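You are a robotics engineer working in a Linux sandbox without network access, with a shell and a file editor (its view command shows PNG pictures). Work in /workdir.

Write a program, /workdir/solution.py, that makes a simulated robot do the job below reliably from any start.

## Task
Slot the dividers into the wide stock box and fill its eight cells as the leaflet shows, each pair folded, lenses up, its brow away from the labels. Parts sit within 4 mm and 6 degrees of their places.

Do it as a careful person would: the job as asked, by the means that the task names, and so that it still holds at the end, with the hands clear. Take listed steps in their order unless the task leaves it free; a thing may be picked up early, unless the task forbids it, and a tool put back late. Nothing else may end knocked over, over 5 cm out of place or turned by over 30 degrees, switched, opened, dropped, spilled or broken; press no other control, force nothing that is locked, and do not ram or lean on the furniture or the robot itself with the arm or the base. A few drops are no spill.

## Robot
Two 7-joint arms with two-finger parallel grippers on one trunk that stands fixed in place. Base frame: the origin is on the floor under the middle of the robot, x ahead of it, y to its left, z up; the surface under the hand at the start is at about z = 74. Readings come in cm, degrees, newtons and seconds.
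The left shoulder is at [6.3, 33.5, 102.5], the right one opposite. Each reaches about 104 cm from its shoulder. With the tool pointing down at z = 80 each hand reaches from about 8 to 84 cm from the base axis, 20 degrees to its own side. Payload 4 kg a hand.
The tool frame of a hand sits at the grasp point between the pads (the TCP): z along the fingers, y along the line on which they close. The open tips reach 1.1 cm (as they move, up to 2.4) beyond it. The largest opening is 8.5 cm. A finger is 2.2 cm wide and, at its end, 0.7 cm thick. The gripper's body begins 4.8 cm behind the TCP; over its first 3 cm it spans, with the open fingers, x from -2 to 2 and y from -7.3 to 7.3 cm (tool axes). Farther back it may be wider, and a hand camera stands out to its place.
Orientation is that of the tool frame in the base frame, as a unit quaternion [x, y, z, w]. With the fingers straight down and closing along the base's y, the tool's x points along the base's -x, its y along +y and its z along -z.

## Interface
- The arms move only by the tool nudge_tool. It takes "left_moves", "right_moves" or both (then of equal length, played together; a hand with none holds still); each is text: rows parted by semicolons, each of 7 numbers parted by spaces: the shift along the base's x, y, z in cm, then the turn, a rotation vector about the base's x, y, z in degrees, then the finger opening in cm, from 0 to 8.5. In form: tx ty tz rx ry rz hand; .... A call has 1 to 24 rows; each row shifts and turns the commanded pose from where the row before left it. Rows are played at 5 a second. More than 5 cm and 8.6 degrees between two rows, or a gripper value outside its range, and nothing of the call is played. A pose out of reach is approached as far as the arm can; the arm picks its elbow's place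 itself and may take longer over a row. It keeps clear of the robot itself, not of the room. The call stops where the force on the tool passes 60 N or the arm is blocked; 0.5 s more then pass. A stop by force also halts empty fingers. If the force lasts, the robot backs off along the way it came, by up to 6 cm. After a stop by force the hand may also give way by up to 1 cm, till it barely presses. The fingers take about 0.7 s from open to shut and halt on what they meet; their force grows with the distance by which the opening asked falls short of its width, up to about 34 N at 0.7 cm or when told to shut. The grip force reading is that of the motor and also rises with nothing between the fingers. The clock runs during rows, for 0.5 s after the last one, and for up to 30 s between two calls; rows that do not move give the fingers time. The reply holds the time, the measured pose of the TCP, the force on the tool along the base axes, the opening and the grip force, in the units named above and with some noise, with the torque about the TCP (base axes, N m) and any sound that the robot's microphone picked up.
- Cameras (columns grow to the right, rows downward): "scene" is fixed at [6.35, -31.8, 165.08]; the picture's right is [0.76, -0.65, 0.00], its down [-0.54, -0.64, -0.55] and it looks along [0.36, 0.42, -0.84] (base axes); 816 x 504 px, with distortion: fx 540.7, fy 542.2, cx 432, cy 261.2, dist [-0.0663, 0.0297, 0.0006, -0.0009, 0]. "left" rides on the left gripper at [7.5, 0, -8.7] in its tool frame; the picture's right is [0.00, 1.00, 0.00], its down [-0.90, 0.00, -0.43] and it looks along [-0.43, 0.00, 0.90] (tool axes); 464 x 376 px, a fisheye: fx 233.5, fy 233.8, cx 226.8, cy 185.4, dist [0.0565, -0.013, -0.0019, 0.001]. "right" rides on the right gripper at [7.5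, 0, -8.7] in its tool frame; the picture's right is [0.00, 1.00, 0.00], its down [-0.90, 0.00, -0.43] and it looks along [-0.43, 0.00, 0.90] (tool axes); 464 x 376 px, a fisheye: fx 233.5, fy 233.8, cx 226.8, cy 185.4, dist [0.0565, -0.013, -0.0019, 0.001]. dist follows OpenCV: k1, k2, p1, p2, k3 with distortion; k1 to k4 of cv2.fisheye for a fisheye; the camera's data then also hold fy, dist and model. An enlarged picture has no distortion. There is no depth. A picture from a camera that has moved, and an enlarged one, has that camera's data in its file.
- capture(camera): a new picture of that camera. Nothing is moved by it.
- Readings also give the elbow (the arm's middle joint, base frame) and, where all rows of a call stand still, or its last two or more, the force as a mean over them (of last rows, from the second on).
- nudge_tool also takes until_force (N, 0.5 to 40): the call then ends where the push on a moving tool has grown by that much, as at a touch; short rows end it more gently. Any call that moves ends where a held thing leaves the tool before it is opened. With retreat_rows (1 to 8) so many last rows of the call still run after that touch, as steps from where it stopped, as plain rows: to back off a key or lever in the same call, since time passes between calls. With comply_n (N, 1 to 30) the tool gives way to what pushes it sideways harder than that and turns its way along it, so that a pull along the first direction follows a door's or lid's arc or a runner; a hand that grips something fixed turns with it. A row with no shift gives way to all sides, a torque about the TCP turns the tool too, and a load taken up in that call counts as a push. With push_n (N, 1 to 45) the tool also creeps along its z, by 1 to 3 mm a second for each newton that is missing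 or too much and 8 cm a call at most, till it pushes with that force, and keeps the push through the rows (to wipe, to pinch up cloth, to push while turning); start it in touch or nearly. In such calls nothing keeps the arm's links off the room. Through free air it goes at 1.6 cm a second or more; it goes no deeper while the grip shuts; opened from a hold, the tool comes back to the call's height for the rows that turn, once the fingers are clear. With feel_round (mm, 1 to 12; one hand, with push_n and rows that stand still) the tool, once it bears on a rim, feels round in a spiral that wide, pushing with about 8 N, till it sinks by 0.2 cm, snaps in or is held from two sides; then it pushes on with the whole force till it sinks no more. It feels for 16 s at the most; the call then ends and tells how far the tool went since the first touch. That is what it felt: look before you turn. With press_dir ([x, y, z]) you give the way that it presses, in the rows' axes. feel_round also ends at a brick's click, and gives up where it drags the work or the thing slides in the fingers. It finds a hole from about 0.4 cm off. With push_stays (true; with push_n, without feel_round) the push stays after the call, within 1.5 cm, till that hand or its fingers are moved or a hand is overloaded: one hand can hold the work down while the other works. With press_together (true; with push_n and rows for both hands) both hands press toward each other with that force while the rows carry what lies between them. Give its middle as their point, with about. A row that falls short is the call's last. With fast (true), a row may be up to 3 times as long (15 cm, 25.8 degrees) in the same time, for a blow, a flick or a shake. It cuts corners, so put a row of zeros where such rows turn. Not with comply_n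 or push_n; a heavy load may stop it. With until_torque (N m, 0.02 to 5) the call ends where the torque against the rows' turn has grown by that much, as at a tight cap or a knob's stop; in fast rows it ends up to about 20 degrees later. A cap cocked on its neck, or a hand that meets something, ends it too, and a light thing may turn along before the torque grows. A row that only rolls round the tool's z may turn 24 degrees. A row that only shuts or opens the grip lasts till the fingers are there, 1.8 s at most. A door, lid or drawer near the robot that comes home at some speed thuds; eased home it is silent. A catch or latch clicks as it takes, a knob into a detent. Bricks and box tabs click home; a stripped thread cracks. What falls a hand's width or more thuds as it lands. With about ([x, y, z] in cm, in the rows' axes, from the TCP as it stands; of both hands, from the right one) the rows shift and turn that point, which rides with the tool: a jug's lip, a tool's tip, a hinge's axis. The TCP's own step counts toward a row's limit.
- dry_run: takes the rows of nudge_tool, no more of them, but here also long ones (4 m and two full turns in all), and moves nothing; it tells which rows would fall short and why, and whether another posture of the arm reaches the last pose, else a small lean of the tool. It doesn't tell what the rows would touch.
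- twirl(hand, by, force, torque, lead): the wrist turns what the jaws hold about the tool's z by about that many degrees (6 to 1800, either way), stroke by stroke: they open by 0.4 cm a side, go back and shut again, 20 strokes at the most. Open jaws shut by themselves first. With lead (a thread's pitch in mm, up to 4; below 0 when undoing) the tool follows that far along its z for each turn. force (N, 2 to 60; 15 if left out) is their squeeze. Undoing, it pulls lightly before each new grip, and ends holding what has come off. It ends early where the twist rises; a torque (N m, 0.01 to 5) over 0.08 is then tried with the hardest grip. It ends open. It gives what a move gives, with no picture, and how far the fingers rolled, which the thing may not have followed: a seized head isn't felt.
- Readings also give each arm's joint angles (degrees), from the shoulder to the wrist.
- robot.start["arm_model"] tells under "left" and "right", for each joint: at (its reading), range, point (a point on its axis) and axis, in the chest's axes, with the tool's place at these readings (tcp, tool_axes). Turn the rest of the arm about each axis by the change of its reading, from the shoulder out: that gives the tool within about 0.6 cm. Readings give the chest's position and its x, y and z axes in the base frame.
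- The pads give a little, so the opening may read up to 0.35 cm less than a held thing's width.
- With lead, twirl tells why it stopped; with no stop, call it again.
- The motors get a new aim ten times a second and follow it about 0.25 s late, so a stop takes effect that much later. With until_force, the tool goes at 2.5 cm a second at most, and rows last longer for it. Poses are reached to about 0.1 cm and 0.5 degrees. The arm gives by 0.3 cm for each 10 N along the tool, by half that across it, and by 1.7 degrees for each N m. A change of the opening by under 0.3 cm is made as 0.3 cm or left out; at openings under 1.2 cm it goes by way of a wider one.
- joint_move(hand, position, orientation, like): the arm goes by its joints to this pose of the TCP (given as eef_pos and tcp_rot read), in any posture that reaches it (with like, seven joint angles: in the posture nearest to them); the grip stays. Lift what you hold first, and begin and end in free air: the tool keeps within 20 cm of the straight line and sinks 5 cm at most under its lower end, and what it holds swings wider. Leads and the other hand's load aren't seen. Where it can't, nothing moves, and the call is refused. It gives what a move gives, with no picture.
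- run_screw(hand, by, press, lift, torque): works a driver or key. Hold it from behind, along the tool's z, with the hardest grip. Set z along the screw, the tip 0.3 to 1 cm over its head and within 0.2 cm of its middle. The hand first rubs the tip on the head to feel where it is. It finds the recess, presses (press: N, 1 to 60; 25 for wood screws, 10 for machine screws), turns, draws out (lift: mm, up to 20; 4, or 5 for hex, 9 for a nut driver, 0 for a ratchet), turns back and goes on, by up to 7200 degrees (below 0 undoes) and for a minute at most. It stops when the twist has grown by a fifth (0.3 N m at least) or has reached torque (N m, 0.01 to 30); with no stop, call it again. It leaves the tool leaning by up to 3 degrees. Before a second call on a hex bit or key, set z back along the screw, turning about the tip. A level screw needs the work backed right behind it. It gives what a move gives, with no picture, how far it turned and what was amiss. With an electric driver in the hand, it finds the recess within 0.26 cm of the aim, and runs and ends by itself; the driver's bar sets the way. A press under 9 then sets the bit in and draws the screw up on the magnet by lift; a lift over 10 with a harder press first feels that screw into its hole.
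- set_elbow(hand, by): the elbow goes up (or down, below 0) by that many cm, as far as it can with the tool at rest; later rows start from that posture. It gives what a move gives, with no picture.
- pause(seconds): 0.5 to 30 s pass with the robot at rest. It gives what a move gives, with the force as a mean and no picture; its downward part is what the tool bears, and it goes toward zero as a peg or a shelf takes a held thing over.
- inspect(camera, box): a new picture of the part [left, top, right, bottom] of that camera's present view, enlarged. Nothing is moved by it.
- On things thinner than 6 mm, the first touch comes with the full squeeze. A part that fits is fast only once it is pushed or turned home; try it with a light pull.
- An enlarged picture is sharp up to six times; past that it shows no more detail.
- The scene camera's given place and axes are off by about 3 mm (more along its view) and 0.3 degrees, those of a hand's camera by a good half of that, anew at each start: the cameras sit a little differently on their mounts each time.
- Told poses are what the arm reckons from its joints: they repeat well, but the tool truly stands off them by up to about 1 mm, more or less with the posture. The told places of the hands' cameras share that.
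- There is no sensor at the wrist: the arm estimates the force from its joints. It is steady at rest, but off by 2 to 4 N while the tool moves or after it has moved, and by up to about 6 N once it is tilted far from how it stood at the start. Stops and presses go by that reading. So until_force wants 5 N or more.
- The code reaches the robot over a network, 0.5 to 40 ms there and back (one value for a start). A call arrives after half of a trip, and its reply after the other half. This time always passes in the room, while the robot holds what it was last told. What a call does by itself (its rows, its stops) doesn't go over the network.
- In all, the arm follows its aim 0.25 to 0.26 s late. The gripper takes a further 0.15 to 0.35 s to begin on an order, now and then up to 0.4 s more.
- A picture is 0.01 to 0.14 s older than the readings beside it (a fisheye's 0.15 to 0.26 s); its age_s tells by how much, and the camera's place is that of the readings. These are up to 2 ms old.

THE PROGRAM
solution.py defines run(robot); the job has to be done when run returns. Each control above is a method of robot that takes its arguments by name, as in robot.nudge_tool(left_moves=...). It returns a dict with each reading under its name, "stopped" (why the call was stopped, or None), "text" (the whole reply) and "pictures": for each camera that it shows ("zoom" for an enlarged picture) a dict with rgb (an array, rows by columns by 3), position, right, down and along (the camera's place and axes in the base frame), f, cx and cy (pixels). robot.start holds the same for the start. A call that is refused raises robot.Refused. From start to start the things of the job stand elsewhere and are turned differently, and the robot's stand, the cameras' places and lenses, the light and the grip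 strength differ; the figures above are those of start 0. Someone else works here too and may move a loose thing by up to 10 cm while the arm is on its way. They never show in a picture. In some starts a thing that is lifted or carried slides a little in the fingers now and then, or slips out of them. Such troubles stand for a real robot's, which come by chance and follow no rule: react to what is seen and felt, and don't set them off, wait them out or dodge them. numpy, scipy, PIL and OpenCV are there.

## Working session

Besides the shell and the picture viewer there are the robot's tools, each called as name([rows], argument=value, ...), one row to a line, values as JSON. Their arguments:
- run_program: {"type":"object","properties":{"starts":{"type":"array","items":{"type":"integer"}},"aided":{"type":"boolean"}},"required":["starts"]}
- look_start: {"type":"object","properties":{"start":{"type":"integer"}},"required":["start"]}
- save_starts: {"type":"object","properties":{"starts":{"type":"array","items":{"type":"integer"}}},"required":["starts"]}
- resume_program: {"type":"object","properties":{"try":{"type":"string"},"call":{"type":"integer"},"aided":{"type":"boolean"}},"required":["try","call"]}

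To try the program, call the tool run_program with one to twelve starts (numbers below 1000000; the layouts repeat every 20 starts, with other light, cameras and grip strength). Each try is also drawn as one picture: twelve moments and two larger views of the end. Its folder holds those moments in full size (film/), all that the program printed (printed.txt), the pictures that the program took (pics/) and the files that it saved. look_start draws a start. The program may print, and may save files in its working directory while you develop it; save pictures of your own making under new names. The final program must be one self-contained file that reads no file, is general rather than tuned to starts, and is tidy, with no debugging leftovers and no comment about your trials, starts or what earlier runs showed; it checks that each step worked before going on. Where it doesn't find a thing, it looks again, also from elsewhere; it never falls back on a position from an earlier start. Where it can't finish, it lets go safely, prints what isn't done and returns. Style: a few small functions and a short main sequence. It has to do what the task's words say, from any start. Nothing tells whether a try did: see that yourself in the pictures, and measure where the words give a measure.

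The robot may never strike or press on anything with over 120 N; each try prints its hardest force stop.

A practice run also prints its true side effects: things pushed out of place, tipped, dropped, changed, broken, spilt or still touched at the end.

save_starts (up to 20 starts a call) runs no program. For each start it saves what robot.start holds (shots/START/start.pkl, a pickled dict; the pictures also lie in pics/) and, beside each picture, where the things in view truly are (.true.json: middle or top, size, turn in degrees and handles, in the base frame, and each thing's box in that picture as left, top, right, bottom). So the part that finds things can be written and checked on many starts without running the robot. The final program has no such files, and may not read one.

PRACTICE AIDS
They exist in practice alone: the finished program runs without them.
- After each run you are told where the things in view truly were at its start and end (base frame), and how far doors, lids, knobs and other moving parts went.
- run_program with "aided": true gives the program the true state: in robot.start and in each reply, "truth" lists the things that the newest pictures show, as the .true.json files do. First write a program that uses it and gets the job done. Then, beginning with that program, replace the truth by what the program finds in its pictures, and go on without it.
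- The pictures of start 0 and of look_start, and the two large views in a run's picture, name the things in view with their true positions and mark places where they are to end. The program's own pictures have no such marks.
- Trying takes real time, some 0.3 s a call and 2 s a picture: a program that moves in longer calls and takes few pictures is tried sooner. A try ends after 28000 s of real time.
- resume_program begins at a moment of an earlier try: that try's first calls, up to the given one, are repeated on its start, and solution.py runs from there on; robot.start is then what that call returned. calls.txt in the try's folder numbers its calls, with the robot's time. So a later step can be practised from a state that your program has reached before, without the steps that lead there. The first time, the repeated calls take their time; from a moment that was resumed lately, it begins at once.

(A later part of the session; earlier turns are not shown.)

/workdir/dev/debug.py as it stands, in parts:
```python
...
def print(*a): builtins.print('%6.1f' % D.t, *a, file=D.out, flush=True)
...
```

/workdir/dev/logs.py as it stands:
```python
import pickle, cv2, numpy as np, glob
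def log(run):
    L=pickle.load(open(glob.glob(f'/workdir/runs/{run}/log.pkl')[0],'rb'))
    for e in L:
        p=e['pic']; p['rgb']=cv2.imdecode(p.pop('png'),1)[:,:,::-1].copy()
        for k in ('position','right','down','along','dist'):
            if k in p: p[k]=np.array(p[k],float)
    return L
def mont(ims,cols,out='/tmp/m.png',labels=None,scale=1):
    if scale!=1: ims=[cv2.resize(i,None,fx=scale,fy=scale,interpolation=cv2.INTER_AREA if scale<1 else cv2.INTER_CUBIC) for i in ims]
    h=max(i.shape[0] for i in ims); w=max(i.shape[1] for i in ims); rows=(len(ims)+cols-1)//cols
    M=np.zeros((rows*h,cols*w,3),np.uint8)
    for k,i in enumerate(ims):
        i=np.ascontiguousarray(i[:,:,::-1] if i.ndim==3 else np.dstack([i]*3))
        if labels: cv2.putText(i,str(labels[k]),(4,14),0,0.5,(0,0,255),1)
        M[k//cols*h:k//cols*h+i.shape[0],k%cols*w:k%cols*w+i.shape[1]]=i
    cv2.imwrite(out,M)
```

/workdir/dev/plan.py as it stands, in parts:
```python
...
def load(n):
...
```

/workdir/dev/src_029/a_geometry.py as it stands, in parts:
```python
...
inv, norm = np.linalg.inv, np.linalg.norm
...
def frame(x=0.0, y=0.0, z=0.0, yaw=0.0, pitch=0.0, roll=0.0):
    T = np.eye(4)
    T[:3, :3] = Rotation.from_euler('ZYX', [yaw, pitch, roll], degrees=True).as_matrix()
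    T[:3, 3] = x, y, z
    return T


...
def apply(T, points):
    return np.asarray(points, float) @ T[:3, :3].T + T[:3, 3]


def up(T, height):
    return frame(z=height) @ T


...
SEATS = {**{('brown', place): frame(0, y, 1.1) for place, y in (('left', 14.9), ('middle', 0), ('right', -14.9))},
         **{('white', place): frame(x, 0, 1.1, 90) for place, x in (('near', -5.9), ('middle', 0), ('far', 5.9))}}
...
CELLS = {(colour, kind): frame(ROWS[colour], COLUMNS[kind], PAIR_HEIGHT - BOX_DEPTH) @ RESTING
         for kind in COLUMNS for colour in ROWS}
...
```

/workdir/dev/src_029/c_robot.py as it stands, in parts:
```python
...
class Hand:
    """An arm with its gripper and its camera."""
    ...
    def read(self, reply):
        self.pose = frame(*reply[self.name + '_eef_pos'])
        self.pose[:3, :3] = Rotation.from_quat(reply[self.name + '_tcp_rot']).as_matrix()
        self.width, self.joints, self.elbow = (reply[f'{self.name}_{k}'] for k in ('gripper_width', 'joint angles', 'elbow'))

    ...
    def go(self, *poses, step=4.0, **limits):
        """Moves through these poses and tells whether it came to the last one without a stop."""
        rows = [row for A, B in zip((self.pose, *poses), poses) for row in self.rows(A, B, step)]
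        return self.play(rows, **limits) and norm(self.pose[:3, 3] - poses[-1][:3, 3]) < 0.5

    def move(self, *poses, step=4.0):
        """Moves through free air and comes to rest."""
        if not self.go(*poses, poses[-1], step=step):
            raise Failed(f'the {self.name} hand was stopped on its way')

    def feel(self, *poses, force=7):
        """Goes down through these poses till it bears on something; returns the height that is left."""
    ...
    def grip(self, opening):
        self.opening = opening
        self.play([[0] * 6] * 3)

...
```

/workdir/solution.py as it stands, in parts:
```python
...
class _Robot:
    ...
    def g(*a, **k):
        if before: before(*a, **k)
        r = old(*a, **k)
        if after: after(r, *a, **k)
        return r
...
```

View /tmp/m.png

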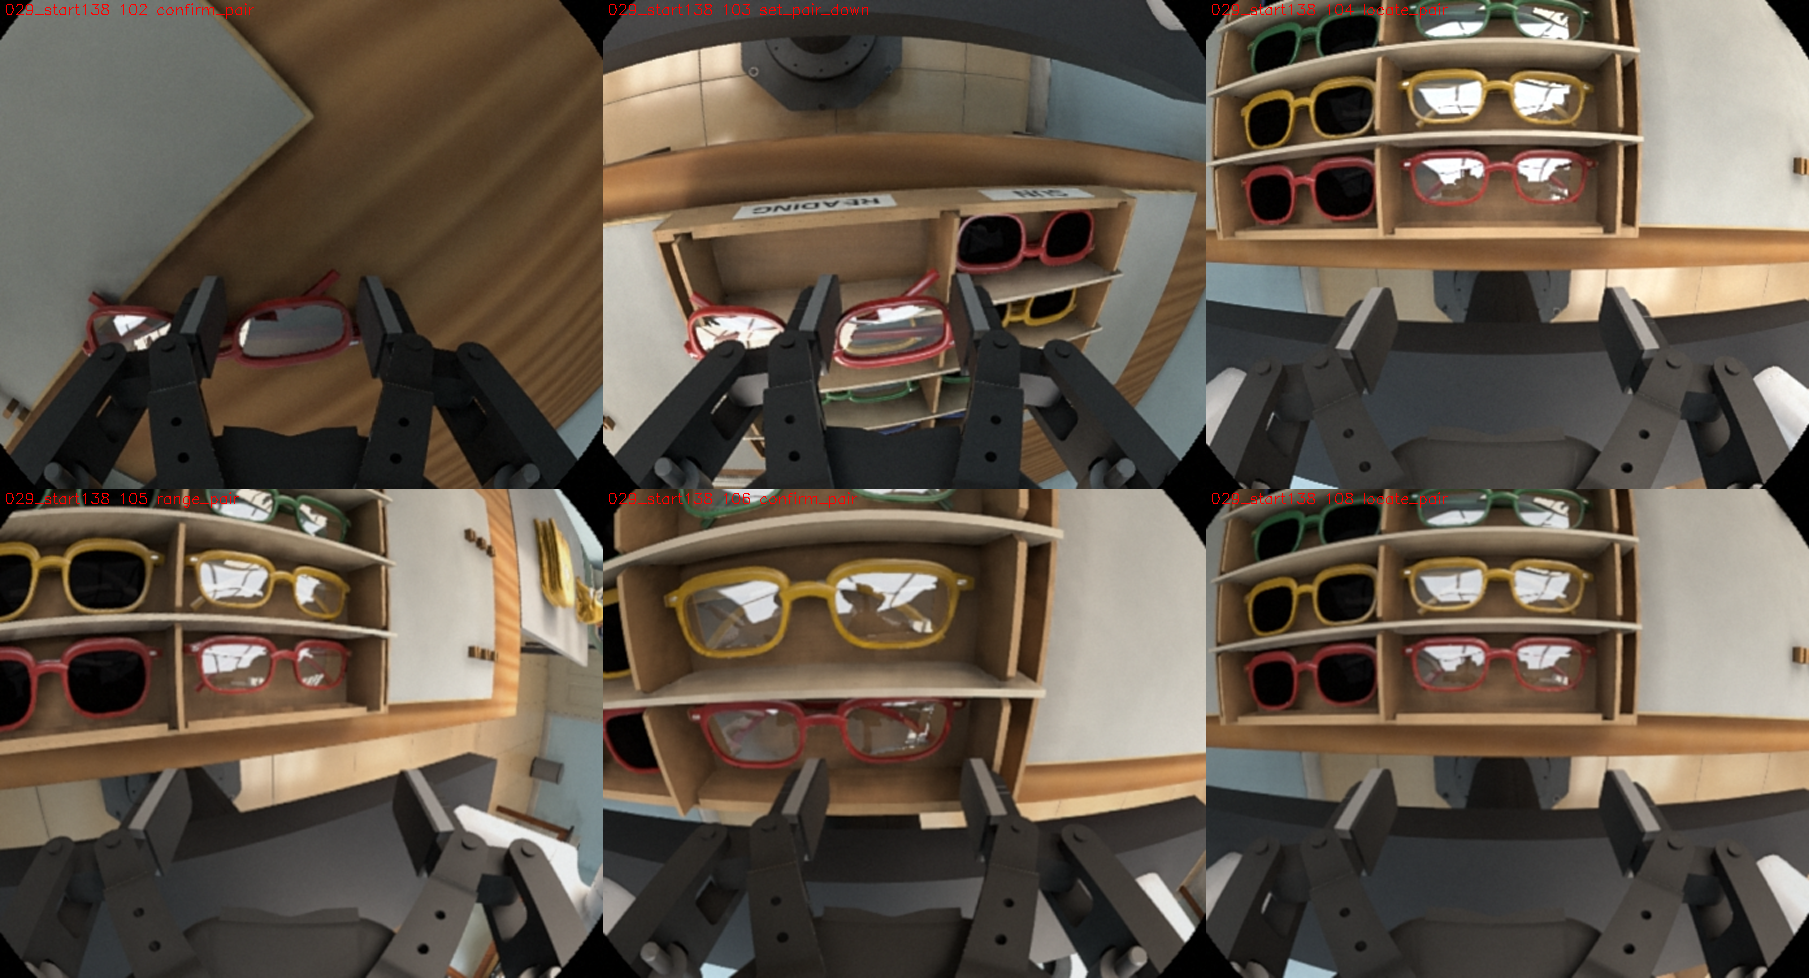

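```bash
cd /workdir; cat > dev/t49.py <<'E'
import glob,re,sys,numpy as np,collections
np.set_printoptions(precision=2,suppress=True,linewidth=170)
R=collections.defaultdict(list); Z=collections.defaultdict(list)
for d in sorted(sum((glob.glob('/workdir/runs/%s_*'%n) for n in sys.argv[1:]),[])):
    cur=None; plan=None; held=None; per=[]
    for l in open(d+'/out.txt'):
        m=re.search(r'== (.*) call',l)
        if m: cur=m.group(1); plan=held=None; continue
        if not cur or 'glasses' not in cur: continue
        m=re.search(r'plan (\w+) grasp \[(.*?)\] axis \[(.*?)\] flip (\w+) place (.*)',l)
        if m: plan=m.groups(); continue
        e=re.search(r'err \[(.*?)\]',l); e=np.array(e.group(1).split(),float) if e else None
        if 'held' in l and e is not None and plan[4].startswith('None'): held=e
        if 'located' in l and held is not None:
            c=np.array(re.search(r'to cell \[(.*?)\]',l).group(1).split(),float)
            if abs(c[0])<1:
                k=cur.split()[1][:3]
                row=np.r_[held[:3],c[:3],e[:3]]
                R[k,plan[3]].append(row); R[k,cur.split()[0],plan[3]].append(row); R[plan[0],plan[3]].append(row)
                per.append('%s%s%s %.2f %.2f'%(plan[0][0],k[0],plan[3][0],held[0],c[0]))
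            held=None
    print(d[14:],' | '.join(per))
for k in sorted(R,key=lambda k:(len(k),k)):
    a=np.array(R[k]); print(k,len(a),a.mean(0),a.std(0))
E
python dev/t49.py 027 028 029
```

```text
027_start103 lsF 0.06 -0.02 | rsF 0.10 -0.22 | lsF 0.06 -0.01 | lsF 0.19 -0.08 | rsF -0.10 0.02 | rrF -0.09 0.06 | lrF -0.08 0.12 | rrF -0.02 -0.03 | lrF 0.00 -0.09
027_start105 lsF 0.02 0.14 | rsF 0.02 -0.08 | lsF -0.01 -0.22 | rsF 0.13 -0.16 | rrF 0.03 0.06 | lrF -0.06 -0.02 | rrF 0.04 -0.07 | lrF -0.00 -0.05
027_start106 lsF -0.04 -0.05 | rsF 0.02 -0.02 | lsF 0.00 -0.04 | rsF 0.03 -0.08 | rrF -0.04 -0.02 | lrF -0.07 -0.09 | rrF 0.01 -0.01 | lrF -0.01 -0.08
027_start107 lsF -0.03 -0.01 | rsF -0.04 -0.12 | lsF 0.08 -0.08 | rsF 0.01 0.02 | rrF -0.00 -0.01 | lrF -0.03 -0.06 | rrF 0.04 -0.04 | lrF 0.06 -0.10
027_start108 
027_start109 lsF 0.05 -0.01 | rsF 0.02 -0.05 | lsF 0.05 -0.01 | rsF 0.05 -0.12 | rrF -0.02 -0.08 | lrF -0.01 -0.04 | rrF 0.03 -0.17 | lrF 0.07 -0.28
027_start112 lsF 0.08 -0.10 | rsF 0.04 -0.05 | lsF 0.15 -0.29 | lsF 0.13 -0.16 | rsF 0.02 -0.18 | rrF 0.00 -0.08 | lrF 0.04 -0.05 | rrF 0.02 0.05 | lrF 0.12 -0.17
027_start113 lsF 0.10 -0.10 | rsF -0.02 -0.06 | lsF 0.05 -0.14 | rsF -0.00 0.02 | rrF 0.01 -0.05 | lrF 0.11 -0.08 | rrF -0.02 -0.02 | lrF 0.09 -0.07
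027_start114 
027_start116 lsF 0.02 -0.08 | rsF 0.05 -0.08 | lsF -0.00 -0.11 | rsF 0.05 -0.06 | rrF -0.06 0.03 | lrF 0.06 0.31 | lrF -0.01 0.04 | rrF -0.03 0.06 | lrF 0.03 -0.03
028_start100 lsF 0.01 0.09 | rsF -0.00 -0.06 | lsF 0.08 -0.27 | rsF -0.03 -0.17 | rrF -0.10 -0.03 | lrF -0.03 0.04 | rrF 0.02 -0.01 | lrF 0.04 -0.00
028_start101 
028_start102 lsF -0.02 -0.01 | rsF 0.30 -0.26 | lsF 0.27 -0.25 | rsF 0.04 -0.01 | rrF 0.09 0.10 | lrF 0.01 -0.11 | rrF 0.03 -0.09 | lrF 0.00 -0.08
028_start104 lsF -0.07 -0.06 | rsF -0.02 -0.03 | lsF 0.15 -0.16 | rsF 0.05 -0.08 | rrF -0.06 -0.00 | lrF 0.02 -0.04 | rrF 0.05 -0.08 | lrT -0.12 0.22
028_start108 lsF -0.02 -0.04 | rsF 0.05 0.08 | lsF 0.14 -0.05 | rsF 0.04 -0.09 | rrF -0.03 0.03 | lrF 0.09 0.04 | rrF 0.07 -0.06 | lrF 0.08 -0.02
028_start110 
028_start111 lsF 0.13 -0.01 | rsF -0.02 -0.07 | lsF 0.15 -0.10 | lsF 0.09 -0.07 | rsF 0.03 0.01 | rrF 0.07 -0.08 | lrF 0.06 -0.03 | rrF 0.06 -0.11 | lrF 0.11 0.02
028_start114 lsF 0.03 0.00 | rsF 0.34 -0.23 | lsF 0.11 -0.24 | lsF 0.11 -0.13 | rsF 0.03 0.02 | rrF 0.08 -0.05 | lrF 0.03 -0.04 | rrF 0.04 -0.13 | lrF 0.05 0.02
028_start115 lsF 0.01 -0.13 | rsF 0.12 -0.05 | lsF 0.01 -0.01 | rsF 0.08 0.04 | rrF 0.08 0.03 | lrF -0.00 0.03 | rrF 0.11 0.03 | lrF -0.03 -0.14
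028_start117 lsF -0.01 0.00 | rsF -0.10 -0.14 | lsF 0.03 -0.17 | rsF -0.11 0.05 | rrF -0.15 -0.02 | lrF 0.02 -0.08 | rrF -0.05 0.00 | lrF -0.09 0.07
028_start118 lsF -0.08 0.04 | rsF 0.05 -0.08 | lsF 0.11 -0.08 | rsF 0.01 -0.11 | rrF -0.00 -0.01 | lrF -0.04 -0.03 | rrF 0.08 -0.06 | lrT -0.17 0.18
028_start119 lsF -0.06 -0.00 | rsF 0.01 0.01 | lsF 0.00 -0.12 | rsF -0.04 -0.16 | rrF -0.05 -0.07 | lrF -0.04 -0.19 | rrF -0.09 -0.10 | lrF -0.10 0.01
029_start121 lsF -0.03 0.05 | rsF 0.04 -0.08 | lsF 0.05 -0.10 | rsF 0.13 -0.23 | rrF -0.02 -0.24 | lrF -0.01 0.27 | rrF 0.04 0.01 | lrT -0.05 0.11
029_start123 lsF -0.03 -0.02 | rsF 0.15 -0.22 | lsF 0.08 -0.16 | rsF -0.05 -0.09 | rrF 0.02 -0.07 | lrF -0.01 -0.04 | rrF 0.05 0.08 | lrF -0.07 -0.06
029_start124 lsF 0.02 -0.10 | rsF 0.00 -0.09 | lsF 0.06 -0.05 | rsF 0.10 -0.06 | rrF -0.01 -0.15 | lrF -0.04 0.01 | rrF -0.06 0.05 | lrT -0.26 0.24
029_start125 lsF 0.00 0.00 | rsF 0.04 -0.09 | lsF 0.12 -0.19 | rsF 0.05 -0.11 | rrF 0.07 0.02 | lrF 0.12 0.01 | rrF 0.08 0.02 | lrF 0.07 -0.05
029_start130 lsF 0.04 -0.02 | rsF 0.06 -0.29 | lsF 0.10 -0.06 | rsF 0.13 -0.19 | rrF 0.11 0.03 | lrF 0.05 -0.10 | rrF 0.06 -0.06 | lrF 0.11 -0.16
029_start131 lsF -0.03 -0.07 | rsF 0.06 0.17 | lsF 0.01 -0.00 | lsF 0.09 -0.04 | rsF 0.14 -0.11 | rrF 0.04 -0.00 | lrF 0.03 0.02 | rrF 0.06 0.01 | lrF 0.10 -0.26
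029_start135 lsF -0.03 -0.11 | rsF -0.05 0.01 | lsF 0.12 -0.17 | rsF -0.02 -0.13 | rrF -0.08 -0.04 | lrF 0.06 -0.06 | rrF -0.02 0.04 | lrF -0.02 -0.17
029_start136 lsF -0.04 0.01 | rsF 0.01 -0.01 | lsF -0.01 0.03 | rsF 0.12 -0.10 | rrF 0.12 -0.02 | lrF 0.02 -0.08 | rrF 0.08 -0.07 | lrF 0.02 -0.24
029_start137 lsF 0.05 0.11 | rsF 0.06 -0.08 | lsF 0.07 0.02 | rsF 0.08 -0.13 | rrF 0.01 0.02 | lrF 0.00 -0.01 | rrF 0.03 0.02 | lrF 0.09 -0.05
029_start138 lsF 0.05 -0.01 | rsF 0.12 -0.10 | lsF 0.19 -0.33 | lsF 0.08 -0.12 | rsF 0.07 -0.20 | rrF 0.02 0.06 | lrF 0.01 0.05 | rrF 0.02 -0.06 | lrT -0.26 0.33
('left', 'False') 114 [ 0.04  0.    0.05 -0.06 -0.06  0.26 -0.03 -0.    0.19] [0.07 0.05 0.07 0.1  0.08 0.17 0.05 0.08 0.17]
('left', 'True') 5 [-0.17  0.    0.04  0.22  0.03  0.41  0.02  0.03  0.33] [0.08 0.03 0.04 0.07 0.06 0.04 0.04 0.02 0.06]
('rea', 'False') 108 [ 0.02  0.    0.01 -0.03 -0.01  0.38 -0.02 -0.01  0.3 ] [0.06 0.05 0.06 0.09 0.07 0.11 0.07 0.08 0.12]
('rea', 'True') 5 [-0.17  0.    0.04  0.22  0.03  0.41  0.02  0.03  0.33] [0.08 0.03 0.04 0.07 0.06 0.04 0.04 0.02 0.06]
('right', 'False') 112 [ 0.03  0.01  0.07 -0.05  0.    0.33 -0.03  0.01  0.27] [0.07 0.05 0.07 0.08 0.1  0.13 0.08 0.07 0.13]
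('sun', 'False') 118 [ 0.05  0.01  0.1  -0.08 -0.04  0.22 -0.04  0.02  0.16] [0.07 0.05 0.06 0.09 0.1  0.15 0.07 0.07 0.15]
('rea', 'blue', 'False') 28 [ 0.   -0.   -0.01 -0.02 -0.    0.27 -0.03 -0.01  0.18] [0.07 0.05 0.04 0.07 0.07 0.05 0.06 0.07 0.05]
('rea', 'green', 'False') 29 [ 0.01  0.01 -0.   -0.01 -0.05  0.34 -0.03 -0.05  0.27] [0.05 0.04 0.06 0.1  0.05 0.04 0.06 0.08 0.07]
('rea', 'red', 'False') 23 [ 0.03  0.    0.03 -0.09 -0.02  0.43 -0.01  0.03  0.35] [0.06 0.06 0.06 0.09 0.07 0.09 0.07 0.09 0.07]
('rea', 'red', 'True') 5 [-0.17  0.    0.04  0.22  0.03  0.41  0.02  0.03  0.33] [0.08 0.03 0.04 0.07 0.06 0.04 0.04 0.02 0.06]
('rea', 'yellow', 'False') 28 [ 0.03  0.    0.03 -0.03  0.05  0.48  0.01 -0.01  0.41] [0.05 0.04 0.04 0.06 0.07 0.1  0.07 0.06 0.11]
('sun', 'blue', 'False') 28 [ 0.01 -0.    0.04 -0.02 -0.09  0.01 -0.02 -0.03 -0.05] [0.05 0.05 0.06 0.06 0.07 0.07 0.04 0.06 0.09]
('sun', 'green', 'False') 31 [ 0.05  0.02  0.11 -0.08 -0.04  0.2  -0.03  0.04  0.16] [0.09 0.05 0.05 0.09 0.12 0.05 0.07 0.08 0.07]
('sun', 'red', 'False') 28 [ 0.04  0.01  0.13 -0.09  0.01  0.38 -0.06  0.04  0.32] [0.06 0.05 0.05 0.08 0.09 0.07 0.09 0.06 0.07]
('sun', 'yellow', 'False') 31 [ 0.09  0.01  0.11 -0.12 -0.06  0.27 -0.04  0.03  0.22] [0.06 0.06 0.04 0.09 0.1  0.09 0.05 0.06 0.09]
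```

```bash
cd /workdir; cat > dev/t50.py <<'E'
import glob,re,sys,numpy as np,collections
np.set_printoptions(precision=2,suppress=True,linewidth=190)
R=collections.defaultdict(list)
def rot(e,a):
    a=np.radians(a); return np.array([e[0]*np.cos(a)+e[1]*np.sin(a),-e[0]*np.sin(a)+e[1]*np.cos(a),e[2]])
A=[]
for d in sorted(sum((glob.glob('/workdir/runs/%s_*'%n) for n in sys.argv[1:]),[])):
    cur=None; S={}
    for l in open(d+'/out.txt'):
        m=re.search(r'^ *[\d.]+ box \[.*\] (\S+)',l)
        if m: by=float(m.group(1))
        m=re.search(r'== (.*) call',l)
        if m: cur=m.group(1); S={}; continue
        if not cur or 'glasses' not in cur: continue
        m=re.search(r'plan (\w+) grasp \[(.*?)\] axis \[(.*?)\] flip (\w+) place (.*)',l)
        if m: S['plan']=m.groups(); continue
        e=re.search(r'err \[(.*?)\]',l); e=np.array(e.group(1).split(),float) if e else None
        if e is None: continue
        if 'range' in l: S['range']=rot(e,S['yaw'])
        if 'confirm' in l: S['c1']=S.get('c2'); S['c2']=rot(e,S['yaw'])
        if 'held' in l and S['plan'][4].startswith('None'): S['held']=rot(e,by); S['hd']=np.array(re.search(r'\[(.*?)\]',l).group(1).split(),float)
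        if 'located' in l:
            c=np.array(re.search(r'to cell \[(.*?)\]',l).group(1).split(),float)
            if 'held' in S and abs(c[0])<1 and S.get('c1') is not None and 'range' in S:
                k=cur.split()[1][:3]
                row=np.r_[S['range'],S['c1'],S['c2'],S['held'],c[:2]-rot(e,by)[:2]]
                R[k,S['plan'][3]].append(row); A.append((d[14:],cur,S['plan'][:4],row,S['hd']))
            S={'yaw':c[5]+by}
print('range, c1, c2, held, final')
for k in sorted(R):
    a=np.array(R[k]); print(k,len(a)); print(a.mean(0)); print(a.std(0))
    print(' held-c2+range',(a[:,9]-a[:,6]+a[:,0]).mean(),(a[:,9]-a[:,6]+a[:,0]).std(),' final+held',(a[:,12]+a[:,9]).mean(),(a[:,12]+a[:,9]).std())
for a in A:
    if np.hypot(*a[3][12:])>0.25: print(a[0],a[1],a[2],a[3][[0,6,9,11,12,13]],a[4])
E
python dev/t50.py 027 028 029
```

```text
range, c1, c2, held, final
('rea', 'False') 108
[-0.01  0.01  0.    0.    0.02  0.02  0.01  0.02 -0.    0.02  0.    0.01 -0.01  0.  ]
[0.06 0.06 0.11 0.06 0.05 0.05 0.06 0.06 0.05 0.06 0.05 0.06 0.1  0.11]
 held-c2+range -0.008007071498056599 0.07332032174856501  final+held 0.0023885126659004526 0.09523431213414615
('rea', 'True') 5
[-0.04 -0.02  0.09 -0.18 -0.03  0.06 -0.17  0.03  0.   -0.17  0.02  0.04  0.2   0.  ]
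[0.04 0.04 0.13 0.07 0.05 0.07 0.06 0.07 0.1  0.08 0.04 0.04 0.08 0.06]
 held-c2+range -0.033487937689097705 0.061258152538775756  final+held 0.02693013313300887 0.05713131512107201
('sun', 'False') 118
[-0.01  0.03  0.02  0.    0.02  0.07  0.03  0.02  0.05  0.05  0.01  0.1  -0.04 -0.07]
[0.05 0.06 0.1  0.05 0.05 0.05 0.06 0.05 0.06 0.07 0.05 0.06 0.11 0.12]
 held-c2+range 0.002463057527890596 0.08673127073103888  final+held 0.0051567628017123515 0.09677273240725257
027_start103 yellow sunglasses ('left', '-1.24 3.37 0.67', '-0.26 0.13 -0.96', 'False') [-0.03  0.04  0.19  0.08 -0.15 -0.29] [0.02 0.02 0.06 0.14 0.48 0.39]
027_start107 yellow sunglasses ('left', '-1.24 3.37 0.67', '-0.26 0.13 -0.96', 'False') [-0.02 -0.    0.08  0.01 -0.05 -0.26] [-0.07  0.04  0.02  0.11  0.59  0.04]
027_start109 red sunglasses ('right', '-1.30 3.40 0.44', '0.00 0.13 -0.99', 'False') [ 0.03  0.06  0.05  0.12 -0.27 -0.07] [ 0.15  0.01 -0.11 -0.4   0.04 -0.14]
027_start112 yellow sunglasses ('left', '-1.24 3.37 0.67', '-0.26 0.13 -0.96', 'False') [ 0.04  0.06  0.15  0.11 -0.32 -0.13] [-0.04  0.04  0.01  0.06 -0.26  0.23]
027_start116 blue sunglasses ('left', '-1.30 3.40 0.44', '0.00 0.13 -0.99', 'False') [-0.04  0.04  0.02  0.12 -0.1  -0.23] [-0.03 -0.   -0.03  0.1   0.09  0.21]
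027_start116 green reading glasses ('left', '-1.30 3.40 0.44', '0.00 0.13 -0.99', 'False') [-0.04 -0.06  0.06  0.04  0.28 -0.07] [-0.04  0.02 -0.    0.63  1.66 -0.38]
028_start102 green sunglasses ('right', '-1.24 3.37 0.67', '-0.26 0.13 -0.96', 'False') [ 0.    0.16  0.3   0.15 -0.27 -0.21] [-0.12  0.05  0.05  0.44  0.35  0.82]
028_start102 yellow sunglasses ('left', '-1.19 3.38 0.86', '-0.26 0.05 -0.96', 'False') [ 0.06  0.13  0.27  0.11 -0.25 -0.25] [-0.12  0.05  0.14  0.32 -0.32  0.38]
028_start108 red reading glasses ('left', '-1.30 3.40 0.44', '0.00 0.13 -0.99', 'False') [ 0.05  0.02  0.08  0.02 -0.12 -0.22] [ 0.06 -0.02 -0.03  0.19  0.48 -0.14]
028_start111 green sunglasses ('right', '-0.91 3.38 0.86', '0.26 0.05 -0.96', 'False') [-0.03  0.06 -0.02  0.09 -0.06 -0.33] [-0.02  0.01 -0.    0.05  2.01  0.06]
028_start114 blue sunglasses ('left', '-1.30 3.40 0.44', '0.00 0.13 -0.99', 'False') [-0.12 -0.1   0.03  0.05  0.04 -0.37] [ 0.   -0.03 -0.05 -0.09  0.03  0.48]
028_start114 yellow sunglasses ('left', '-1.24 3.37 0.67', '-0.26 0.13 -0.96', 'False') [-0.04  0.01  0.11  0.05 -0.25 -0.27] [-0.08  0.01  0.04  0.1  -0.14  0.34]
028_start114 green reading glasses ('left', '-1.30 3.40 0.44', '0.00 0.13 -0.99', 'False') [ 0.02  0.05  0.03 -0.08 -0.08 -0.24] [ 0.03 -0.02 -0.1   0.26  0.58 -0.16]
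028_start118 red sunglasses ('right', '-1.30 3.40 0.44', '0.00 0.13 -0.99', 'False') [ 0.05  0.1   0.01  0.14 -0.22  0.19] [-0.2  -0.03  0.08  3.08  1.96  2.83]
028_start119 blue sunglasses ('left', '-1.24 3.37 0.67', '-0.26 0.13 -0.96', 'False') [-0.07 -0.11 -0.06 -0.    0.08 -0.25] [-0.07  0.01  0.01 -0.01  0.38  0.26]
029_start121 red sunglasses ('right', '-1.30 3.40 0.44', '0.00 0.13 -0.99', 'False') [-0.02  0.05  0.13  0.03 -0.29  0.02] [-0.04 -0.    0.07 -0.61 -0.26 -0.26]
029_start121 green reading glasses ('left', '-1.30 3.40 0.44', '0.00 0.13 -0.99', 'False') [ 0.05  0.04 -0.01  0.07  0.37 -0.04] [-0.09  0.   -0.01 -0.75  0.5  -0.58]
029_start130 green sunglasses ('right', '-1.30 3.40 0.44', '0.00 0.13 -0.99', 'False') [ 0.05  0.08  0.06  0.05 -0.38 -0.19] [-0.03 -0.01 -0.06  0.33  0.4   0.17]
029_start130 red reading glasses ('left', '-1.24 3.37 0.67', '-0.26 0.13 -0.96', 'False') [ 0.    0.08  0.11  0.01 -0.19 -0.21] [-0.01  0.05  0.05 -0.13 -0.65 -0.43]
029_start131 green sunglasses ('right', '-0.86 3.37 0.67', '0.26 0.13 -0.96', 'False') [ 0.06  0.07  0.06  0.19  0.2  -0.4 ] [-0.06  0.03 -0.08  0.01  0.24 -0.15]
029_start131 red reading glasses ('left', '-1.30 3.40 0.44', '0.00 0.13 -0.99', 'False') [-0.03  0.01  0.1   0.07 -0.25 -0.22] [-0.08  0.01  0.01 -0.18  0.77  0.03]
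029_start135 yellow reading glasses ('right', '-1.30 3.40 0.44', '0.00 0.13 -0.99', 'False') [-0.03  0.03 -0.03  0.11  0.1   0.41] [-0.05  0.03  0.16 -0.48 -0.01 -0.84]
029_start138 yellow sunglasses ('left', '-1.24 3.37 0.67', '-0.26 0.13 -0.96', 'False') [-0.04  0.08  0.19  0.17 -0.28 -0.19] [-0.1   0.02  0.04 -0.19 -0.88  0.5 ]
029_start138 red reading glasses ('left', '-1.30 3.40 0.44', '0.00 0.13 -0.99', 'True') [-0.01 -0.15 -0.26  0.04  0.34 -0.05] [-0.07  0.01  0.04  0.54 -1.13 -0.5 ]
```

```bash
cd /workdir; ls runs/029_start138 runs/029_start138/film | head -40; ls runs/029_start138/pics | head; cat > /tmp/a.py <<'E'
exec(open('/workdir/dev/com.py').read())
L=log('029_start138')
for i,e in enumerate(L):
    b=[t for t in e['truth'] if 'box' in t['name']]
    if b: print(i,e['tag'],b[0]['centre'],b[0]['yaw'], e['box'][:3,3] if e['box'] is not None else None)
print(L[-1]['truth'][:3])
E
python /tmp/a.py
```

```text
runs/029_start138:
calls.txt
film
film.png
joints.pkl
log.pkl
out.txt
pics
printed.txt
solution.py

runs/029_start138/film:
00_0s.png
01_30s.png
02_56s.png
03_89s.png
04_115s.png
05_151s.png
06_192s.png
07_242s.png
08_299s.png
09_393s.png
10_486s.png
11_580s.png
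000_left.json
000_left.png
000_right.json
000_right.png
000_scene.json
000_scene.png
007_right.json
007_right.png
008_left.json
008_left.png
1 find_box [40.5, 8.7, 76.6] -90.0 None
2 calibrate [40.5, 8.7, 76.6] -90.0 [40.45  8.98 78.32]
3 calibrate [40.5, 8.7, 76.6] -90.0 [40.74  8.88 78.38]
4 calibrate [40.5, 8.7, 76.6] -90.0 [40.51  8.8  78.23]
5 calibrate [40.5, 8.7, 76.6] -90.0 [40.45  8.98 78.39]
10 survey [45.0, 3.5, 75.0] -90.0 [40.52  8.7  78.31]
11 survey [40.5, 8.7, 76.6] -90.0 [40.52  8.7  78.31]
23 insert_divider [40.3, 8.8, 76.6] -90.0 [40.32  8.75 78.33]
24 locate_divider [40.0, 8.8, 76.6] -90.0 [40.27  8.73 78.34]
25 locate_divider [40.0, 8.8, 76.6] -90.0 [40.    8.8  78.22]
28 insert_divider [45.0, 3.5, 75.0] -90.0 [40.14  8.78 78.33]
31 locate_divider [45.0, 3.5, 75.0] -90.0 [39.8   8.62 78.39]
32 locate_divider [45.0, 3.5, 75.0] -90.0 [39.8   8.62 78.39]
33 insert_divider [39.8, 8.6, 76.6] -90.0 [39.87  8.65 78.4 ]
34 locate_divider [39.8, 8.4, 76.6] -90.0 [39.78  8.58 78.33]
35 locate_divider [39.8, 8.4, 76.6] -90.0 [39.81  8.44 78.34]
36 locate_divider [45.0, 3.5, 75.0] -90.0 [39.79  8.34 78.32]
37 locate_divider [45.0, 3.5, 75.0] -90.0 [39.79  8.34 78.32]
38 insert_divider [39.8, 8.4, 76.6] -90.0 [39.79  8.34 78.32]
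39 locate_divider [39.8, 8.1, 76.6] -90.0 [39.74  8.3  78.37]
40 locate_divider [39.8, 8.1, 76.6] -90.0 [39.85  8.1  78.35]
41 locate_divider [75.1, -3.1, 87.3] -89.0 [39.84  8.16 78.29]
42 locate_divider [75.1, -3.1, 87.3] -89.0 [39.84  8.16 78.29]
43 insert_divider [39.8, 8.1, 76.6] -90.0 [39.84  8.16 78.29]
44 locate_divider [39.8, 7.9, 76.6] -90.0 [39.74  8.08 78.37]
45 locate_divider [39.8, 7.9, 76.6] -90.0 [39.85  7.9  78.33]
55 recover [39.8, 8.0, 76.6] -90.0 [39.85  7.96 78.33]
62 locate_pair [39.8, 8.1, 76.6] -90.0 [39.88  7.9  78.25]
107 recover [39.8, 8.2, 76.6] -90.0 [39.95  8.16 78.31]
[{'name': 'brown divider', 'centre': [39.7, 23.1, 77.4], 'size': [23.9, 0.3, 4.2], 'yaw': 0.0, 'tilt': 0, 'foot_top_z': [75.3, 79.5]}, {'name': 'white divider', 'centre': [33.9, 8.2, 77.4], 'size': [32.9, 0.3, 4.2], 'yaw': -90.0, 'tilt': 0, 'foot_top_z': [75.3, 79.5]}, {'name': 'brown divider', 'centre': [39.8, 8.2, 77.4], 'size': [23.9, 0.3, 4.2], 'yaw': 0.0, 'tilt': 0, 'foot_top_z': [75.3, 79.5]}]
```

```bash
cd /workdir; cat > dev/t51.py <<'E'
exec(open('/workdir/dev/com.py').read())
import glob,os,pickle,collections
def ref(L):
    D={}
    for e in L[-8:]:
        for t in e['truth']:
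            if 'divider' in t['name']:
                c=inv(L[-1]['box'])@np.r_[t['centre'],1]; D[min((s for s in SEATS if s[0] in t['name']),key=lambda s:norm(SEATS[s][:2,3]-c[:2]))]=t['centre'][:2]
    p=np.array([SEATS[s][:2,3] for s in D])@[1,1j]; q=np.array(list(D.values()))@[1,1j]
    a=np.angle(np.vdot(p-p.mean(),q-q.mean())); c=q.mean()-p.mean()*np.exp(1j*a); return frame(c.real,c.imag,78.4,np.degrees(a)),D
if __name__=='__main__':
  R=collections.defaultdict(list); DD=[]
  for d in sorted(sum((glob.glob('/workdir/runs/%s_*'%n) for n in sys.argv[1:]),[])):
    if 'Done' not in open(d+'/out.txt').read(): continue
    L=pickle.load(open(d+'/log.pkl','rb')); B,D=ref(L)
    DD.append([apply(inv(B),[*D[s],0])[:2]-SEATS[s][:2,3] for s in SEATS])
    row=[]
    for i,e in enumerate(L[:-1]):
        if 'glasses' not in (e['cur'] or '') or 'support' not in e: continue
        name=tuple(e['cur'].split(' ',1)); nb=L[i+1]['box']
        err=apply(inv(B)@nb,CELLS[name][:3,3])-CELLS[name][:3,3]
        R[e['tag'],e['hand'],name[1]].append([*err,e['support']])
        if e['tag']=='set_pair_down': row.append('%s %5.2f %5.2f'%(e['hand'][0],*err[:2]))
    print(d[14:],'|'.join(row))
  for k in sorted(R): a=np.array(R[k]); print(k,len(a),a.mean(0),a.std(0))
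  DD=np.array(DD); print(DD.mean(0),DD.std(0))
E
python dev/t51.py 027 028 029
```

```text
027_start103 l  0.08 -0.48|r -0.07 -0.36|l  0.08 -0.31|l  0.08 -0.31|r  0.11 -0.29|l  0.07 -0.09|l  0.16 -0.09|r  0.00 -0.09|l  0.11 -0.02
027_start105 l  0.02 -0.17|r -0.01 -0.17|l -0.08 -0.05|r -0.01 -0.02|r -0.02 -0.15|l -0.01 -0.00|r -0.06  0.02|l -0.03  0.06
027_start106 l -0.03 -0.62|r  0.00 -0.35|l  0.02 -0.27|r -0.02 -0.34|r -0.06 -0.13|l -0.03 -0.29|r  0.01 -0.11|l -0.07 -0.20
027_start107 l  0.06 -0.11|r  0.00  0.03|r  0.10  0.01|r  0.04  0.05|l -0.00  0.05|r  0.01  0.02|l -0.00 -0.06
027_start109 l  0.05 -0.24|r  0.01  0.08|l  0.17 -0.06|r  0.05 -0.02|r  0.03 -0.01|l -0.00 -0.07|r  0.03  0.08|l -0.14 -0.16
027_start112 l  0.03 -0.38|r -0.02 -0.32|l  0.05 -0.23|l  0.10 -0.23|r -0.05 -0.18|l  0.04 -0.02|r  0.01 -0.07|l -0.01 -0.08
027_start113 l  0.02 -0.09|r -0.07 -0.09|l -0.02 -0.14|r  0.05 -0.08|r -0.02  0.06|l  0.06 -0.16|r  0.03 -0.02|l  0.03  0.05
027_start116 l  0.01 -0.34|r  0.04 -0.14|l  0.05 -0.06|r  0.05 -0.13|r -0.01 -0.07|l -0.02 -0.04|l -0.01 -0.03|r  0.04 -0.04|l  0.06  0.06
028_start100 l  0.09 -0.35|r -0.00 -0.12|r -0.04 -0.03|r  0.03 -0.05|l  0.00 -0.11|r -0.03  0.10|l  0.03 -0.03
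028_start102 l  0.04 -0.04|l  0.05 -0.09|r  0.10 -0.00|l  0.04 -0.02|r  0.06 -0.03|l -0.00 -0.05
028_start104 l -0.03 -0.08|r -0.07 -0.10|r  0.02 -0.28|r  0.12 -0.08|l  0.13 -0.12|r  0.07 -0.01
028_start108 l  0.03 -0.21|r  0.11 -0.23|l  0.13 -0.21|r  0.09 -0.12|r  0.10 -0.10|l  0.06  0.03|r  0.08 -0.05|l  0.01 -0.03
028_start111 l  0.12 -0.51|r  0.10 -0.54|l  0.04 -0.35|l  0.09 -0.27|r  0.13 -0.26|r -0.02 -0.26|l  0.02 -0.10|r -0.02  0.03|l  0.02 -0.01
028_start114 l  0.05 -0.11|r  0.12 -0.11|l  0.05  0.01|r  0.09  0.01|l  0.06  0.04|r -0.01  0.04|l  0.09  0.01
028_start115 l -0.04 -0.28|r  0.10 -0.22|l  0.11 -0.20|r  0.10 -0.22|r  0.08 -0.02|l -0.01 -0.02|r  0.09 -0.00|l -0.10  0.00
028_start117 l  0.01 -0.22|r -0.10 -0.15|l -0.11 -0.10|r -0.03 -0.04|r -0.12  0.03|l -0.05 -0.09|r -0.10  0.03|l  0.01  0.01
028_start118 l  0.13 -0.26|r  0.09 -0.23|r  0.06 -0.00|r  0.10  0.04|l  0.02  0.06|r  0.11  0.06
028_start119 r  0.02 -0.18|l -0.06 -0.23|r  0.02 -0.15|r  0.10 -0.13|l -0.03 -0.05|r -0.01 -0.03|l -0.04  0.04
029_start121 l  0.03 -0.36|r  0.02 -0.31|l  0.03 -0.17|r  0.05 -0.13|r  0.14 -0.11|l -0.02 -0.02|r  0.02 -0.09|l -0.00 -0.04
029_start123 l -0.05 -0.21|r -0.04 -0.07|r -0.03 -0.05|l -0.08 -0.08|r  0.05  0.06|l -0.08  0.00
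029_start124 l -0.06 -0.20|r -0.04 -0.04|l -0.05 -0.13|r  0.03 -0.09|r  0.01  0.05|l -0.00  0.01|r  0.02  0.02
029_start125 l  0.04 -0.33|r  0.06 -0.21|l -0.05 -0.09|r  0.06 -0.13|r  0.08 -0.20|l  0.02 -0.14|r  0.01 -0.01|l  0.07 -0.02
029_start130 l  0.06 -0.31|r -0.12 -0.26|l  0.10 -0.11|r  0.08 -0.17|r  0.19 -0.18|l  0.02 -0.14|r  0.07 -0.05|l  0.00  0.00
029_start131 l  0.05 -0.44|r  0.26 -0.36|l  0.06 -0.23|l  0.08 -0.16|r  0.09 -0.18|r  0.25 -0.06|l  0.04 -0.15|r  0.09 -0.04|l -0.06 -0.09
029_start135 l -0.13 -0.24|r -0.02 -0.24|l -0.04 -0.20|r -0.07 -0.23|r -0.06 -0.12|l  0.02 -0.12|r -0.05 -0.00|l -0.09 -0.14
029_start136 l  0.05 -0.40|r  0.14 -0.29|l  0.04 -0.19|r  0.05 -0.14|r  0.09 -0.14|l -0.09 -0.23|r  0.01 -0.04|l -0.10 -0.08
029_start137 l  0.10 -0.25|r  0.04 -0.17|l  0.10 -0.22|r -0.02 -0.08|r  0.02  0.08|l  0.05 -0.01|r  0.07 -0.03|l  0.06 -0.06
029_start138 l  0.07 -0.34|r  0.08 -0.33|l  0.10 -0.07|r  0.05 -0.09|r  0.03 -0.16|l  0.02 -0.06|r -0.00 -0.04
('locate_pair', 'left', 'reading glasses') 120 [ 0.01 -0.02 -0.08  0.94] [0.07 0.09 0.06 0.08]
('locate_pair', 'left', 'sunglasses') 164 [ 0.04 -0.06 -0.06  0.92] [0.05 0.13 0.06 0.1 ]
('locate_pair', 'right', 'reading glasses') 78 [ 0.04  0.   -0.08  0.9 ] [0.06 0.06 0.04 0.08]
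('locate_pair', 'right', 'sunglasses') 66 [ 0.03 -0.1  -0.05  0.96] [0.08 0.12 0.06 0.04]
('range_pair', 'left', 'reading glasses') 4 [ 0.03 -0.1  -0.04  0.56] [0.1  0.1  0.06 0.24]
('range_pair', 'left', 'sunglasses') 7 [ 0.05 -0.18 -0.05  0.71] [0.05 0.12 0.03 0.22]
('range_pair', 'right', 'reading glasses') 1 [ 0.1  -0.02 -0.07  0.96] [0. 0. 0. 0.]
('range_pair', 'right', 'sunglasses') 3 [ 0.11 -0.27 -0.01  0.8 ] [0.02 0.07 0.11 0.18]
('recover', 'left', 'reading glasses') 3 [ 0.09 -0.13 -0.12  0.97] [0.04 0.1  0.03 0.  ]
('recover', 'left', 'sunglasses') 7 [ 0.01 -0.13 -0.13  0.96] [0.04 0.08 0.06 0.01]
('recover', 'right', 'reading glasses') 1 [ 0.08 -0.01 -0.03  0.98] [0. 0. 0. 0.]
('recover', 'right', 'sunglasses') 3 [ 0.17 -0.29 -0.06  0.98] [0.07 0.06 0.02 0.01]
('set_pair_down', 'left', 'reading glasses') 54 [ 0.   -0.05 -0.08  0.93] [0.06 0.08 0.06 0.03]
('set_pair_down', 'left', 'sunglasses') 54 [ 0.04 -0.23 -0.05  0.78] [0.06 0.13 0.06 0.07]
('set_pair_down', 'right', 'reading glasses') 51 [ 0.03 -0.04 -0.03  0.93] [0.07 0.08 0.06 0.04]
('set_pair_down', 'right', 'sunglasses') 55 [ 0.03 -0.16 -0.03  0.84] [0.07 0.12 0.06 0.07]
[[-0.   -0.02]
 [-0.   -0.02]
 [ 0.    0.01]
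 [-0.01  0.02]
 [-0.    0.  ]
 [ 0.01  0.01]] [[0.03 0.02]
 [0.04 0.02]
 [0.02 0.03]
 [0.04 0.03]
 [0.03 0.03]
 [0.04 0.03]]
```

```bash
cd /workdir; grep -n -A12 "== blue sunglasses" runs/029_start136/out.txt | head -16; cat > /tmp/a.py <<'E'
exec(open('/workdir/dev/com.py').read())
import pickle
L=log('029_start136'); J=pickle.load(open('/workdir/runs/029_start136/joints.pkl','rb'))
e=[e for e in L if e['tag']=='set_pair_down'][0]
print(e['call'],e['box'].round(4).tolist(),e['mount'].round(4).tolist())
for j in J:
    if e['call']-2<j[0]<e['call']+7: print(j[0],j[1],j[2],apply(inv(e['box']),j[3]),j[3],j[4],j[7])
E
python /tmp/a.py; cat runs/029_start136/pics/000_scene.json
```

```text
50: 263.9 == blue sunglasses call 220
51- 268.7   located score 0.92 to cell [-0.10 19.56 -1.92 -0.56 -0.46 -5.63] err [-0.06 0.01 -0.06 -0.02] tilt 4/5 box 
52- 270.3   range 0.92 [0.00 -0.01 -0.02 0.18 -2.34 -0.01] err [-0.06 0.00 -0.08 -0.03] tilt 5/5
53- 270.3   plan left grasp [-1.30 3.40 0.44] axis [0.00 0.13 -0.99] flip False place None
54- 273.0     set_elbow left [52 47 43 94 4 44 -19] -> [27 41 1 92 41 54 -49]
55- 275.1   confirm 0.89 [0.00 -0.00 0.09 -0.29 1.40 0.50] err [-0.06 -0.01 0.00 0.46] tilt 4/5
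56- 276.9   confirm 0.90 [0.12 0.02 0.04 -0.71 0.39 0.69] err [0.05 -0.00 0.05 1.13] tilt 3/5
57- 282.6   held score 0.92 [-0.02 -0.01 0.02 0.33 1.53 0.04] w 5.0 err [-0.04 -0.03 0.09 0.90] tilt 4/5 box 
58- 287.4     feel left 0.15 w 5.0
59- 291.7   located score 0.89 to cell [0.01 -0.07 0.01 -0.07 -0.07 -0.38] err [-0.05 -0.07 0.12 0.19] tilt 4/5 box 
60- 291.7 == green sunglasses call 239
61- 297.9   located score 0.93 to cell [-2.05 -33.91 2.26 -0.48 -0.48 -5.62] err [0.03 -0.02 0.10 -0.06] tilt 4/5 box 
62- 299.5   range 0.91 [0.01 0.01 -0.06 -0.59 -1.64 0.13] err [0.04 -0.01 0.05 0.06] tilt 4/5
--
125: 483.7 == blue sunglasses call 372
126- 486.0   located score 0.90 to cell [-0.01 -0.09 0.04 0.07 -0.08 -0.26] err [-0.05 0.09 0.01 0.30] tilt 5/5 box 
233 [[1.0, 0.0066, -0.0002, 55.011], [-0.0066, 1.0, -0.0005, 3.467], [0.0002, 0.0005, 1.0, 78.2955], [0.0, 0.0, 0.0, 1.0]] [[0.0002, -0.9024, -0.4309, 7.4759], [1.0, 0.0004, -0.0002, -0.0186], [0.0004, -0.4309, 0.9024, -8.6522], [0.0, 0.0, 0.0, 1.0]]
232 282.6 left [ 7.51 10.72  6.42] [62.59, 14.13, 84.72] [0.995, -0.003, -0.001, -0.104] [-2.7, -1.6, 0.3]
234 284.5 left [ 7.59 10.61  5.56] [62.67, 14.02, 83.86] [0.994, -0.003, 0.001, -0.11] [-1.0, -0.1, 0.1]
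235 287.4 left [ 7.57 10.51  0.08] [62.65, 13.93, 78.38] [0.995, -0.003, 0.004, -0.102] [0.4, -0.8, 4.0]
236 288.9 left [ 7.56 10.49 -0.03] [62.64, 13.91, 78.27] [0.994, -0.002, 0.002, -0.106] [0.3, 0.4, 1.7]
237 290.4 left [7.57 9.7  7.87] [62.64, 13.11, 86.17] [0.994, -0.002, 0.002, -0.106] [-0.3, -0.2, 0.8]
238 291.7 left [3.65 7.44 9.11] [58.71, 10.88, 87.41] [0.993, -0.004, 0.12, 0.001] [-1.0, 0.8, 1.5]
{"position": [46.9, 31.76, 176.41], "right": [-0.9161, -0.4009, 0.0], "down": [-0.3803, 0.869, -0.3165], "along": [0.1269, -0.29, -0.9486], "f": 428.3, "cx": 432.0, "cy": 261.2, "fy": 429.5, "dist": [-0.0663, 0.0297, 0.0006, -0.0009, 0], "model": "radial", "age_s": 0.09}
```

```bash
cd /workdir; cat src/a_geometry.py src/b_vision.py src/c_robot.py > solution.py; cat >> solution.py <<'E'

def run(robot):
    B=np.array([[1.0, 0.0066, -0.0002, 55.011], [-0.0066, 1.0, -0.0005, 3.467], [0.0002, 0.0005, 1.0, 78.2955], [0.0, 0.0, 0.0, 1.0]])
    robot.start['pictures']=robot.capture(camera='left')['pictures']
    p=robot.capture(camera='scene')['pictures']['scene']
    h=Hand(robot,'left'); h.opening=0
    R=np.array([p['right'],p['down'],p['along']])
    def px(P):
        q=R@(apply(B,P)-p['position']); return q[:2]/q[2]*p['f']+[p['cx'],p['cy']]
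    c=px([-9,-14,0]); box=[int(c[0]-40),int(c[1]-30),int(c[0]+40),int(c[1]+30)]
    ref=[]
    def snap(tag):
        im=robot.inspect(camera='scene',box=box)['pictures']['zoom']['rgb']; g=np.float32(im).mean(2)
        if not ref: ref.append(g); cv2.imwrite('ref.png',im[:,:,::-1])
        W=np.eye(2,3,dtype=np.float32); _,W=cv2.findTransformECC(ref[0],g,W,cv2.MOTION_TRANSLATION)
        print(tag,(W[:,2]*80/g.shape[1]*0.23).round(3),apply(inv(B),h.pose[:3,3]).round(2),h.width)
        cv2.imwrite('h_%s.png'%tag,robot.capture(camera='left')['pictures']['left']['rgb'][:,:,::-1])
    snap('0')
    T=h.pose.copy(); T[:3,3]=[62.65,13.91,78.2+0.1]
    for z in (3,2,1,0.5):
        h.move(up(T,z),step=0.8); snap('z%.1f'%z)
    print(h.feel(up(T,-0.1))); snap('down')
    h.grip(h.width+0.55); snap('open')
    h.go(h.pose@frame(z=-1),step=2); snap('back1')
    h.go(h.pose@frame(z=-1),step=2); snap('back2')
    h.go(h.pose@frame(z=-2),step=2); snap('back4')
E
```

```text
(no output)
```

resume_program(try="029_start136", call=234, aided=true)

```text
start 136: the program ran to its end; ended at 294 s after 31 calls; force stops 0; side effects: none; picture: runs/030_start136/film.png
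truly, at the start (base frame, cm): brown divider middle [58.0, -34.7, 77.0], turned 0.0 degrees; white divider middle [70.1, 3.7, 77.0], turned -90.0 degrees; brown divider middle [58.0, -38.2, 77.0], turned 0.0 degrees; white divider middle [73.2, 3.7, 77.0], turned -90.0 degrees; brown divider middle [58.0, -41.7, 77.0], turned 0.0 degrees; white divider middle [76.3, 3.7, 77.0], turned -90.0 degrees; red sunglasses middle [72.3, -23.1, 76.2], turned -94.0 degrees; yellow sunglasses middle [47.4, 30.5, 76.2], turned -94.0 degrees; green sunglasses middle [55.7, -23.1, 76.2], turned -96.0 degrees; blue sunglasses middle [64.0, 30.5, 76.2], turned -96.0 degrees; red reading glasses middle [72.4, 30.5, 76.2], turned -85.0 degrees; yellow reading glasses middle [64.1, -23.1, 76.2], turned -88.0 degrees; green reading glasses middle [55.8, 30.5, 76.2], turned -88.0 degrees; blue reading glasses middle [47.5, -23.1, 76.2], turned -85.0 degrees; right temple arm middle [47.9, -22.5, 75.7], turned to 87.6 degrees (shut 88.0, open 0.0); left temple arm middle [48.0, -23.5, 75.1], turned to 85.0 degrees (shut 85.0, open 0.0)
truly, at the end (base frame, cm): brown divider middle [55.0, 18.3, 77.4], turned 0.0 degrees; white divider middle [49.1, 3.4, 77.4], turned -90.0 degrees; brown divider middle [55.0, 3.5, 77.4], turned 0.0 degrees; white divider middle [55.0, 3.4, 77.4], turned -90.0 degrees; brown divider middle [54.9, -11.4, 77.4], turned 0.0 degrees; white divider middle [60.9, 3.4, 77.4], turned -90.0 degrees; red sunglasses middle [72.3, -23.1, 76.2], turned -94.0 degrees; yellow sunglasses middle [47.4, 30.5, 76.2], turned -94.0 degrees; green sunglasses middle [55.7, -23.1, 76.2], turned -96.0 degrees; blue sunglasses middle [64.0, 10.8, 76.6], turned -91.0 degrees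; red reading glasses middle [72.3, 30.5, 76.2], turned -85.0 degrees; yellow reading glasses middle [64.1, -23.1, 76.2], turned -88.0 degrees; green reading glasses middle [55.7, 30.5, 76.2], turned -88.0 degrees; blue reading glasses middle [47.5, -23.1, 76.2], turned -85.0 degrees; right temple arm middle [64.8, 11.3, 76.1], turned to 87.7 degrees (shut 88.0, open 0.0); left temple arm middle [64.8, 10.4, 75.5], turned to 85.0 degrees (shut 85.0, open 0.0)
truly, parts that move: right temple arm turns from 88 (shut) to 0 (open) degrees: 87.6 at the start, 87.5 to 87.7 on the way, 87.7 at the end; left temple arm turns from 85 (shut) to 0 (open) degrees: 85 at the start, 84.8 to 85 on the way, 85 at the end; right temple arm turns from 88 (shut) to 0 (open) degrees: 87.6 at the start, 87.6 to 87.6 on the way, 87.6 at the end; right temple arm turns from 88 (shut) to 0 (open) degrees: 87.6 at the start, 87.6 to 87.6 on the way, 87.6 at the end
0 [-0.  0.] [ 7.58 10.59  5.58] 5.0
z3.0 [-0.018  0.033] [ 7.58 10.47  2.87] 5.0
z2.0 [-0.018  0.033] [ 7.55 10.49  2.1 ] 5.0
z1.0 [-0.016  0.029] [ 7.6  10.48  0.99] 5.0
z0.5 [-0.016  0.029] [ 7.58 10.47  0.47] 5.0
0.20000000000000284
down [-0.014  0.024] [ 7.6  10.49  0.1 ] 5.0
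open [-0.029  0.039] [ 7.6  10.52 -0.08] 5.56
back1 [-0.031  0.041] [ 7.53 10.26  0.91] 5.56
back2 [-0.031  0.042] [ 7.54 10.11  1.88] 5.56
back4 [ 0.002 -0.016] [7.6  9.66 3.88] 5.56
```

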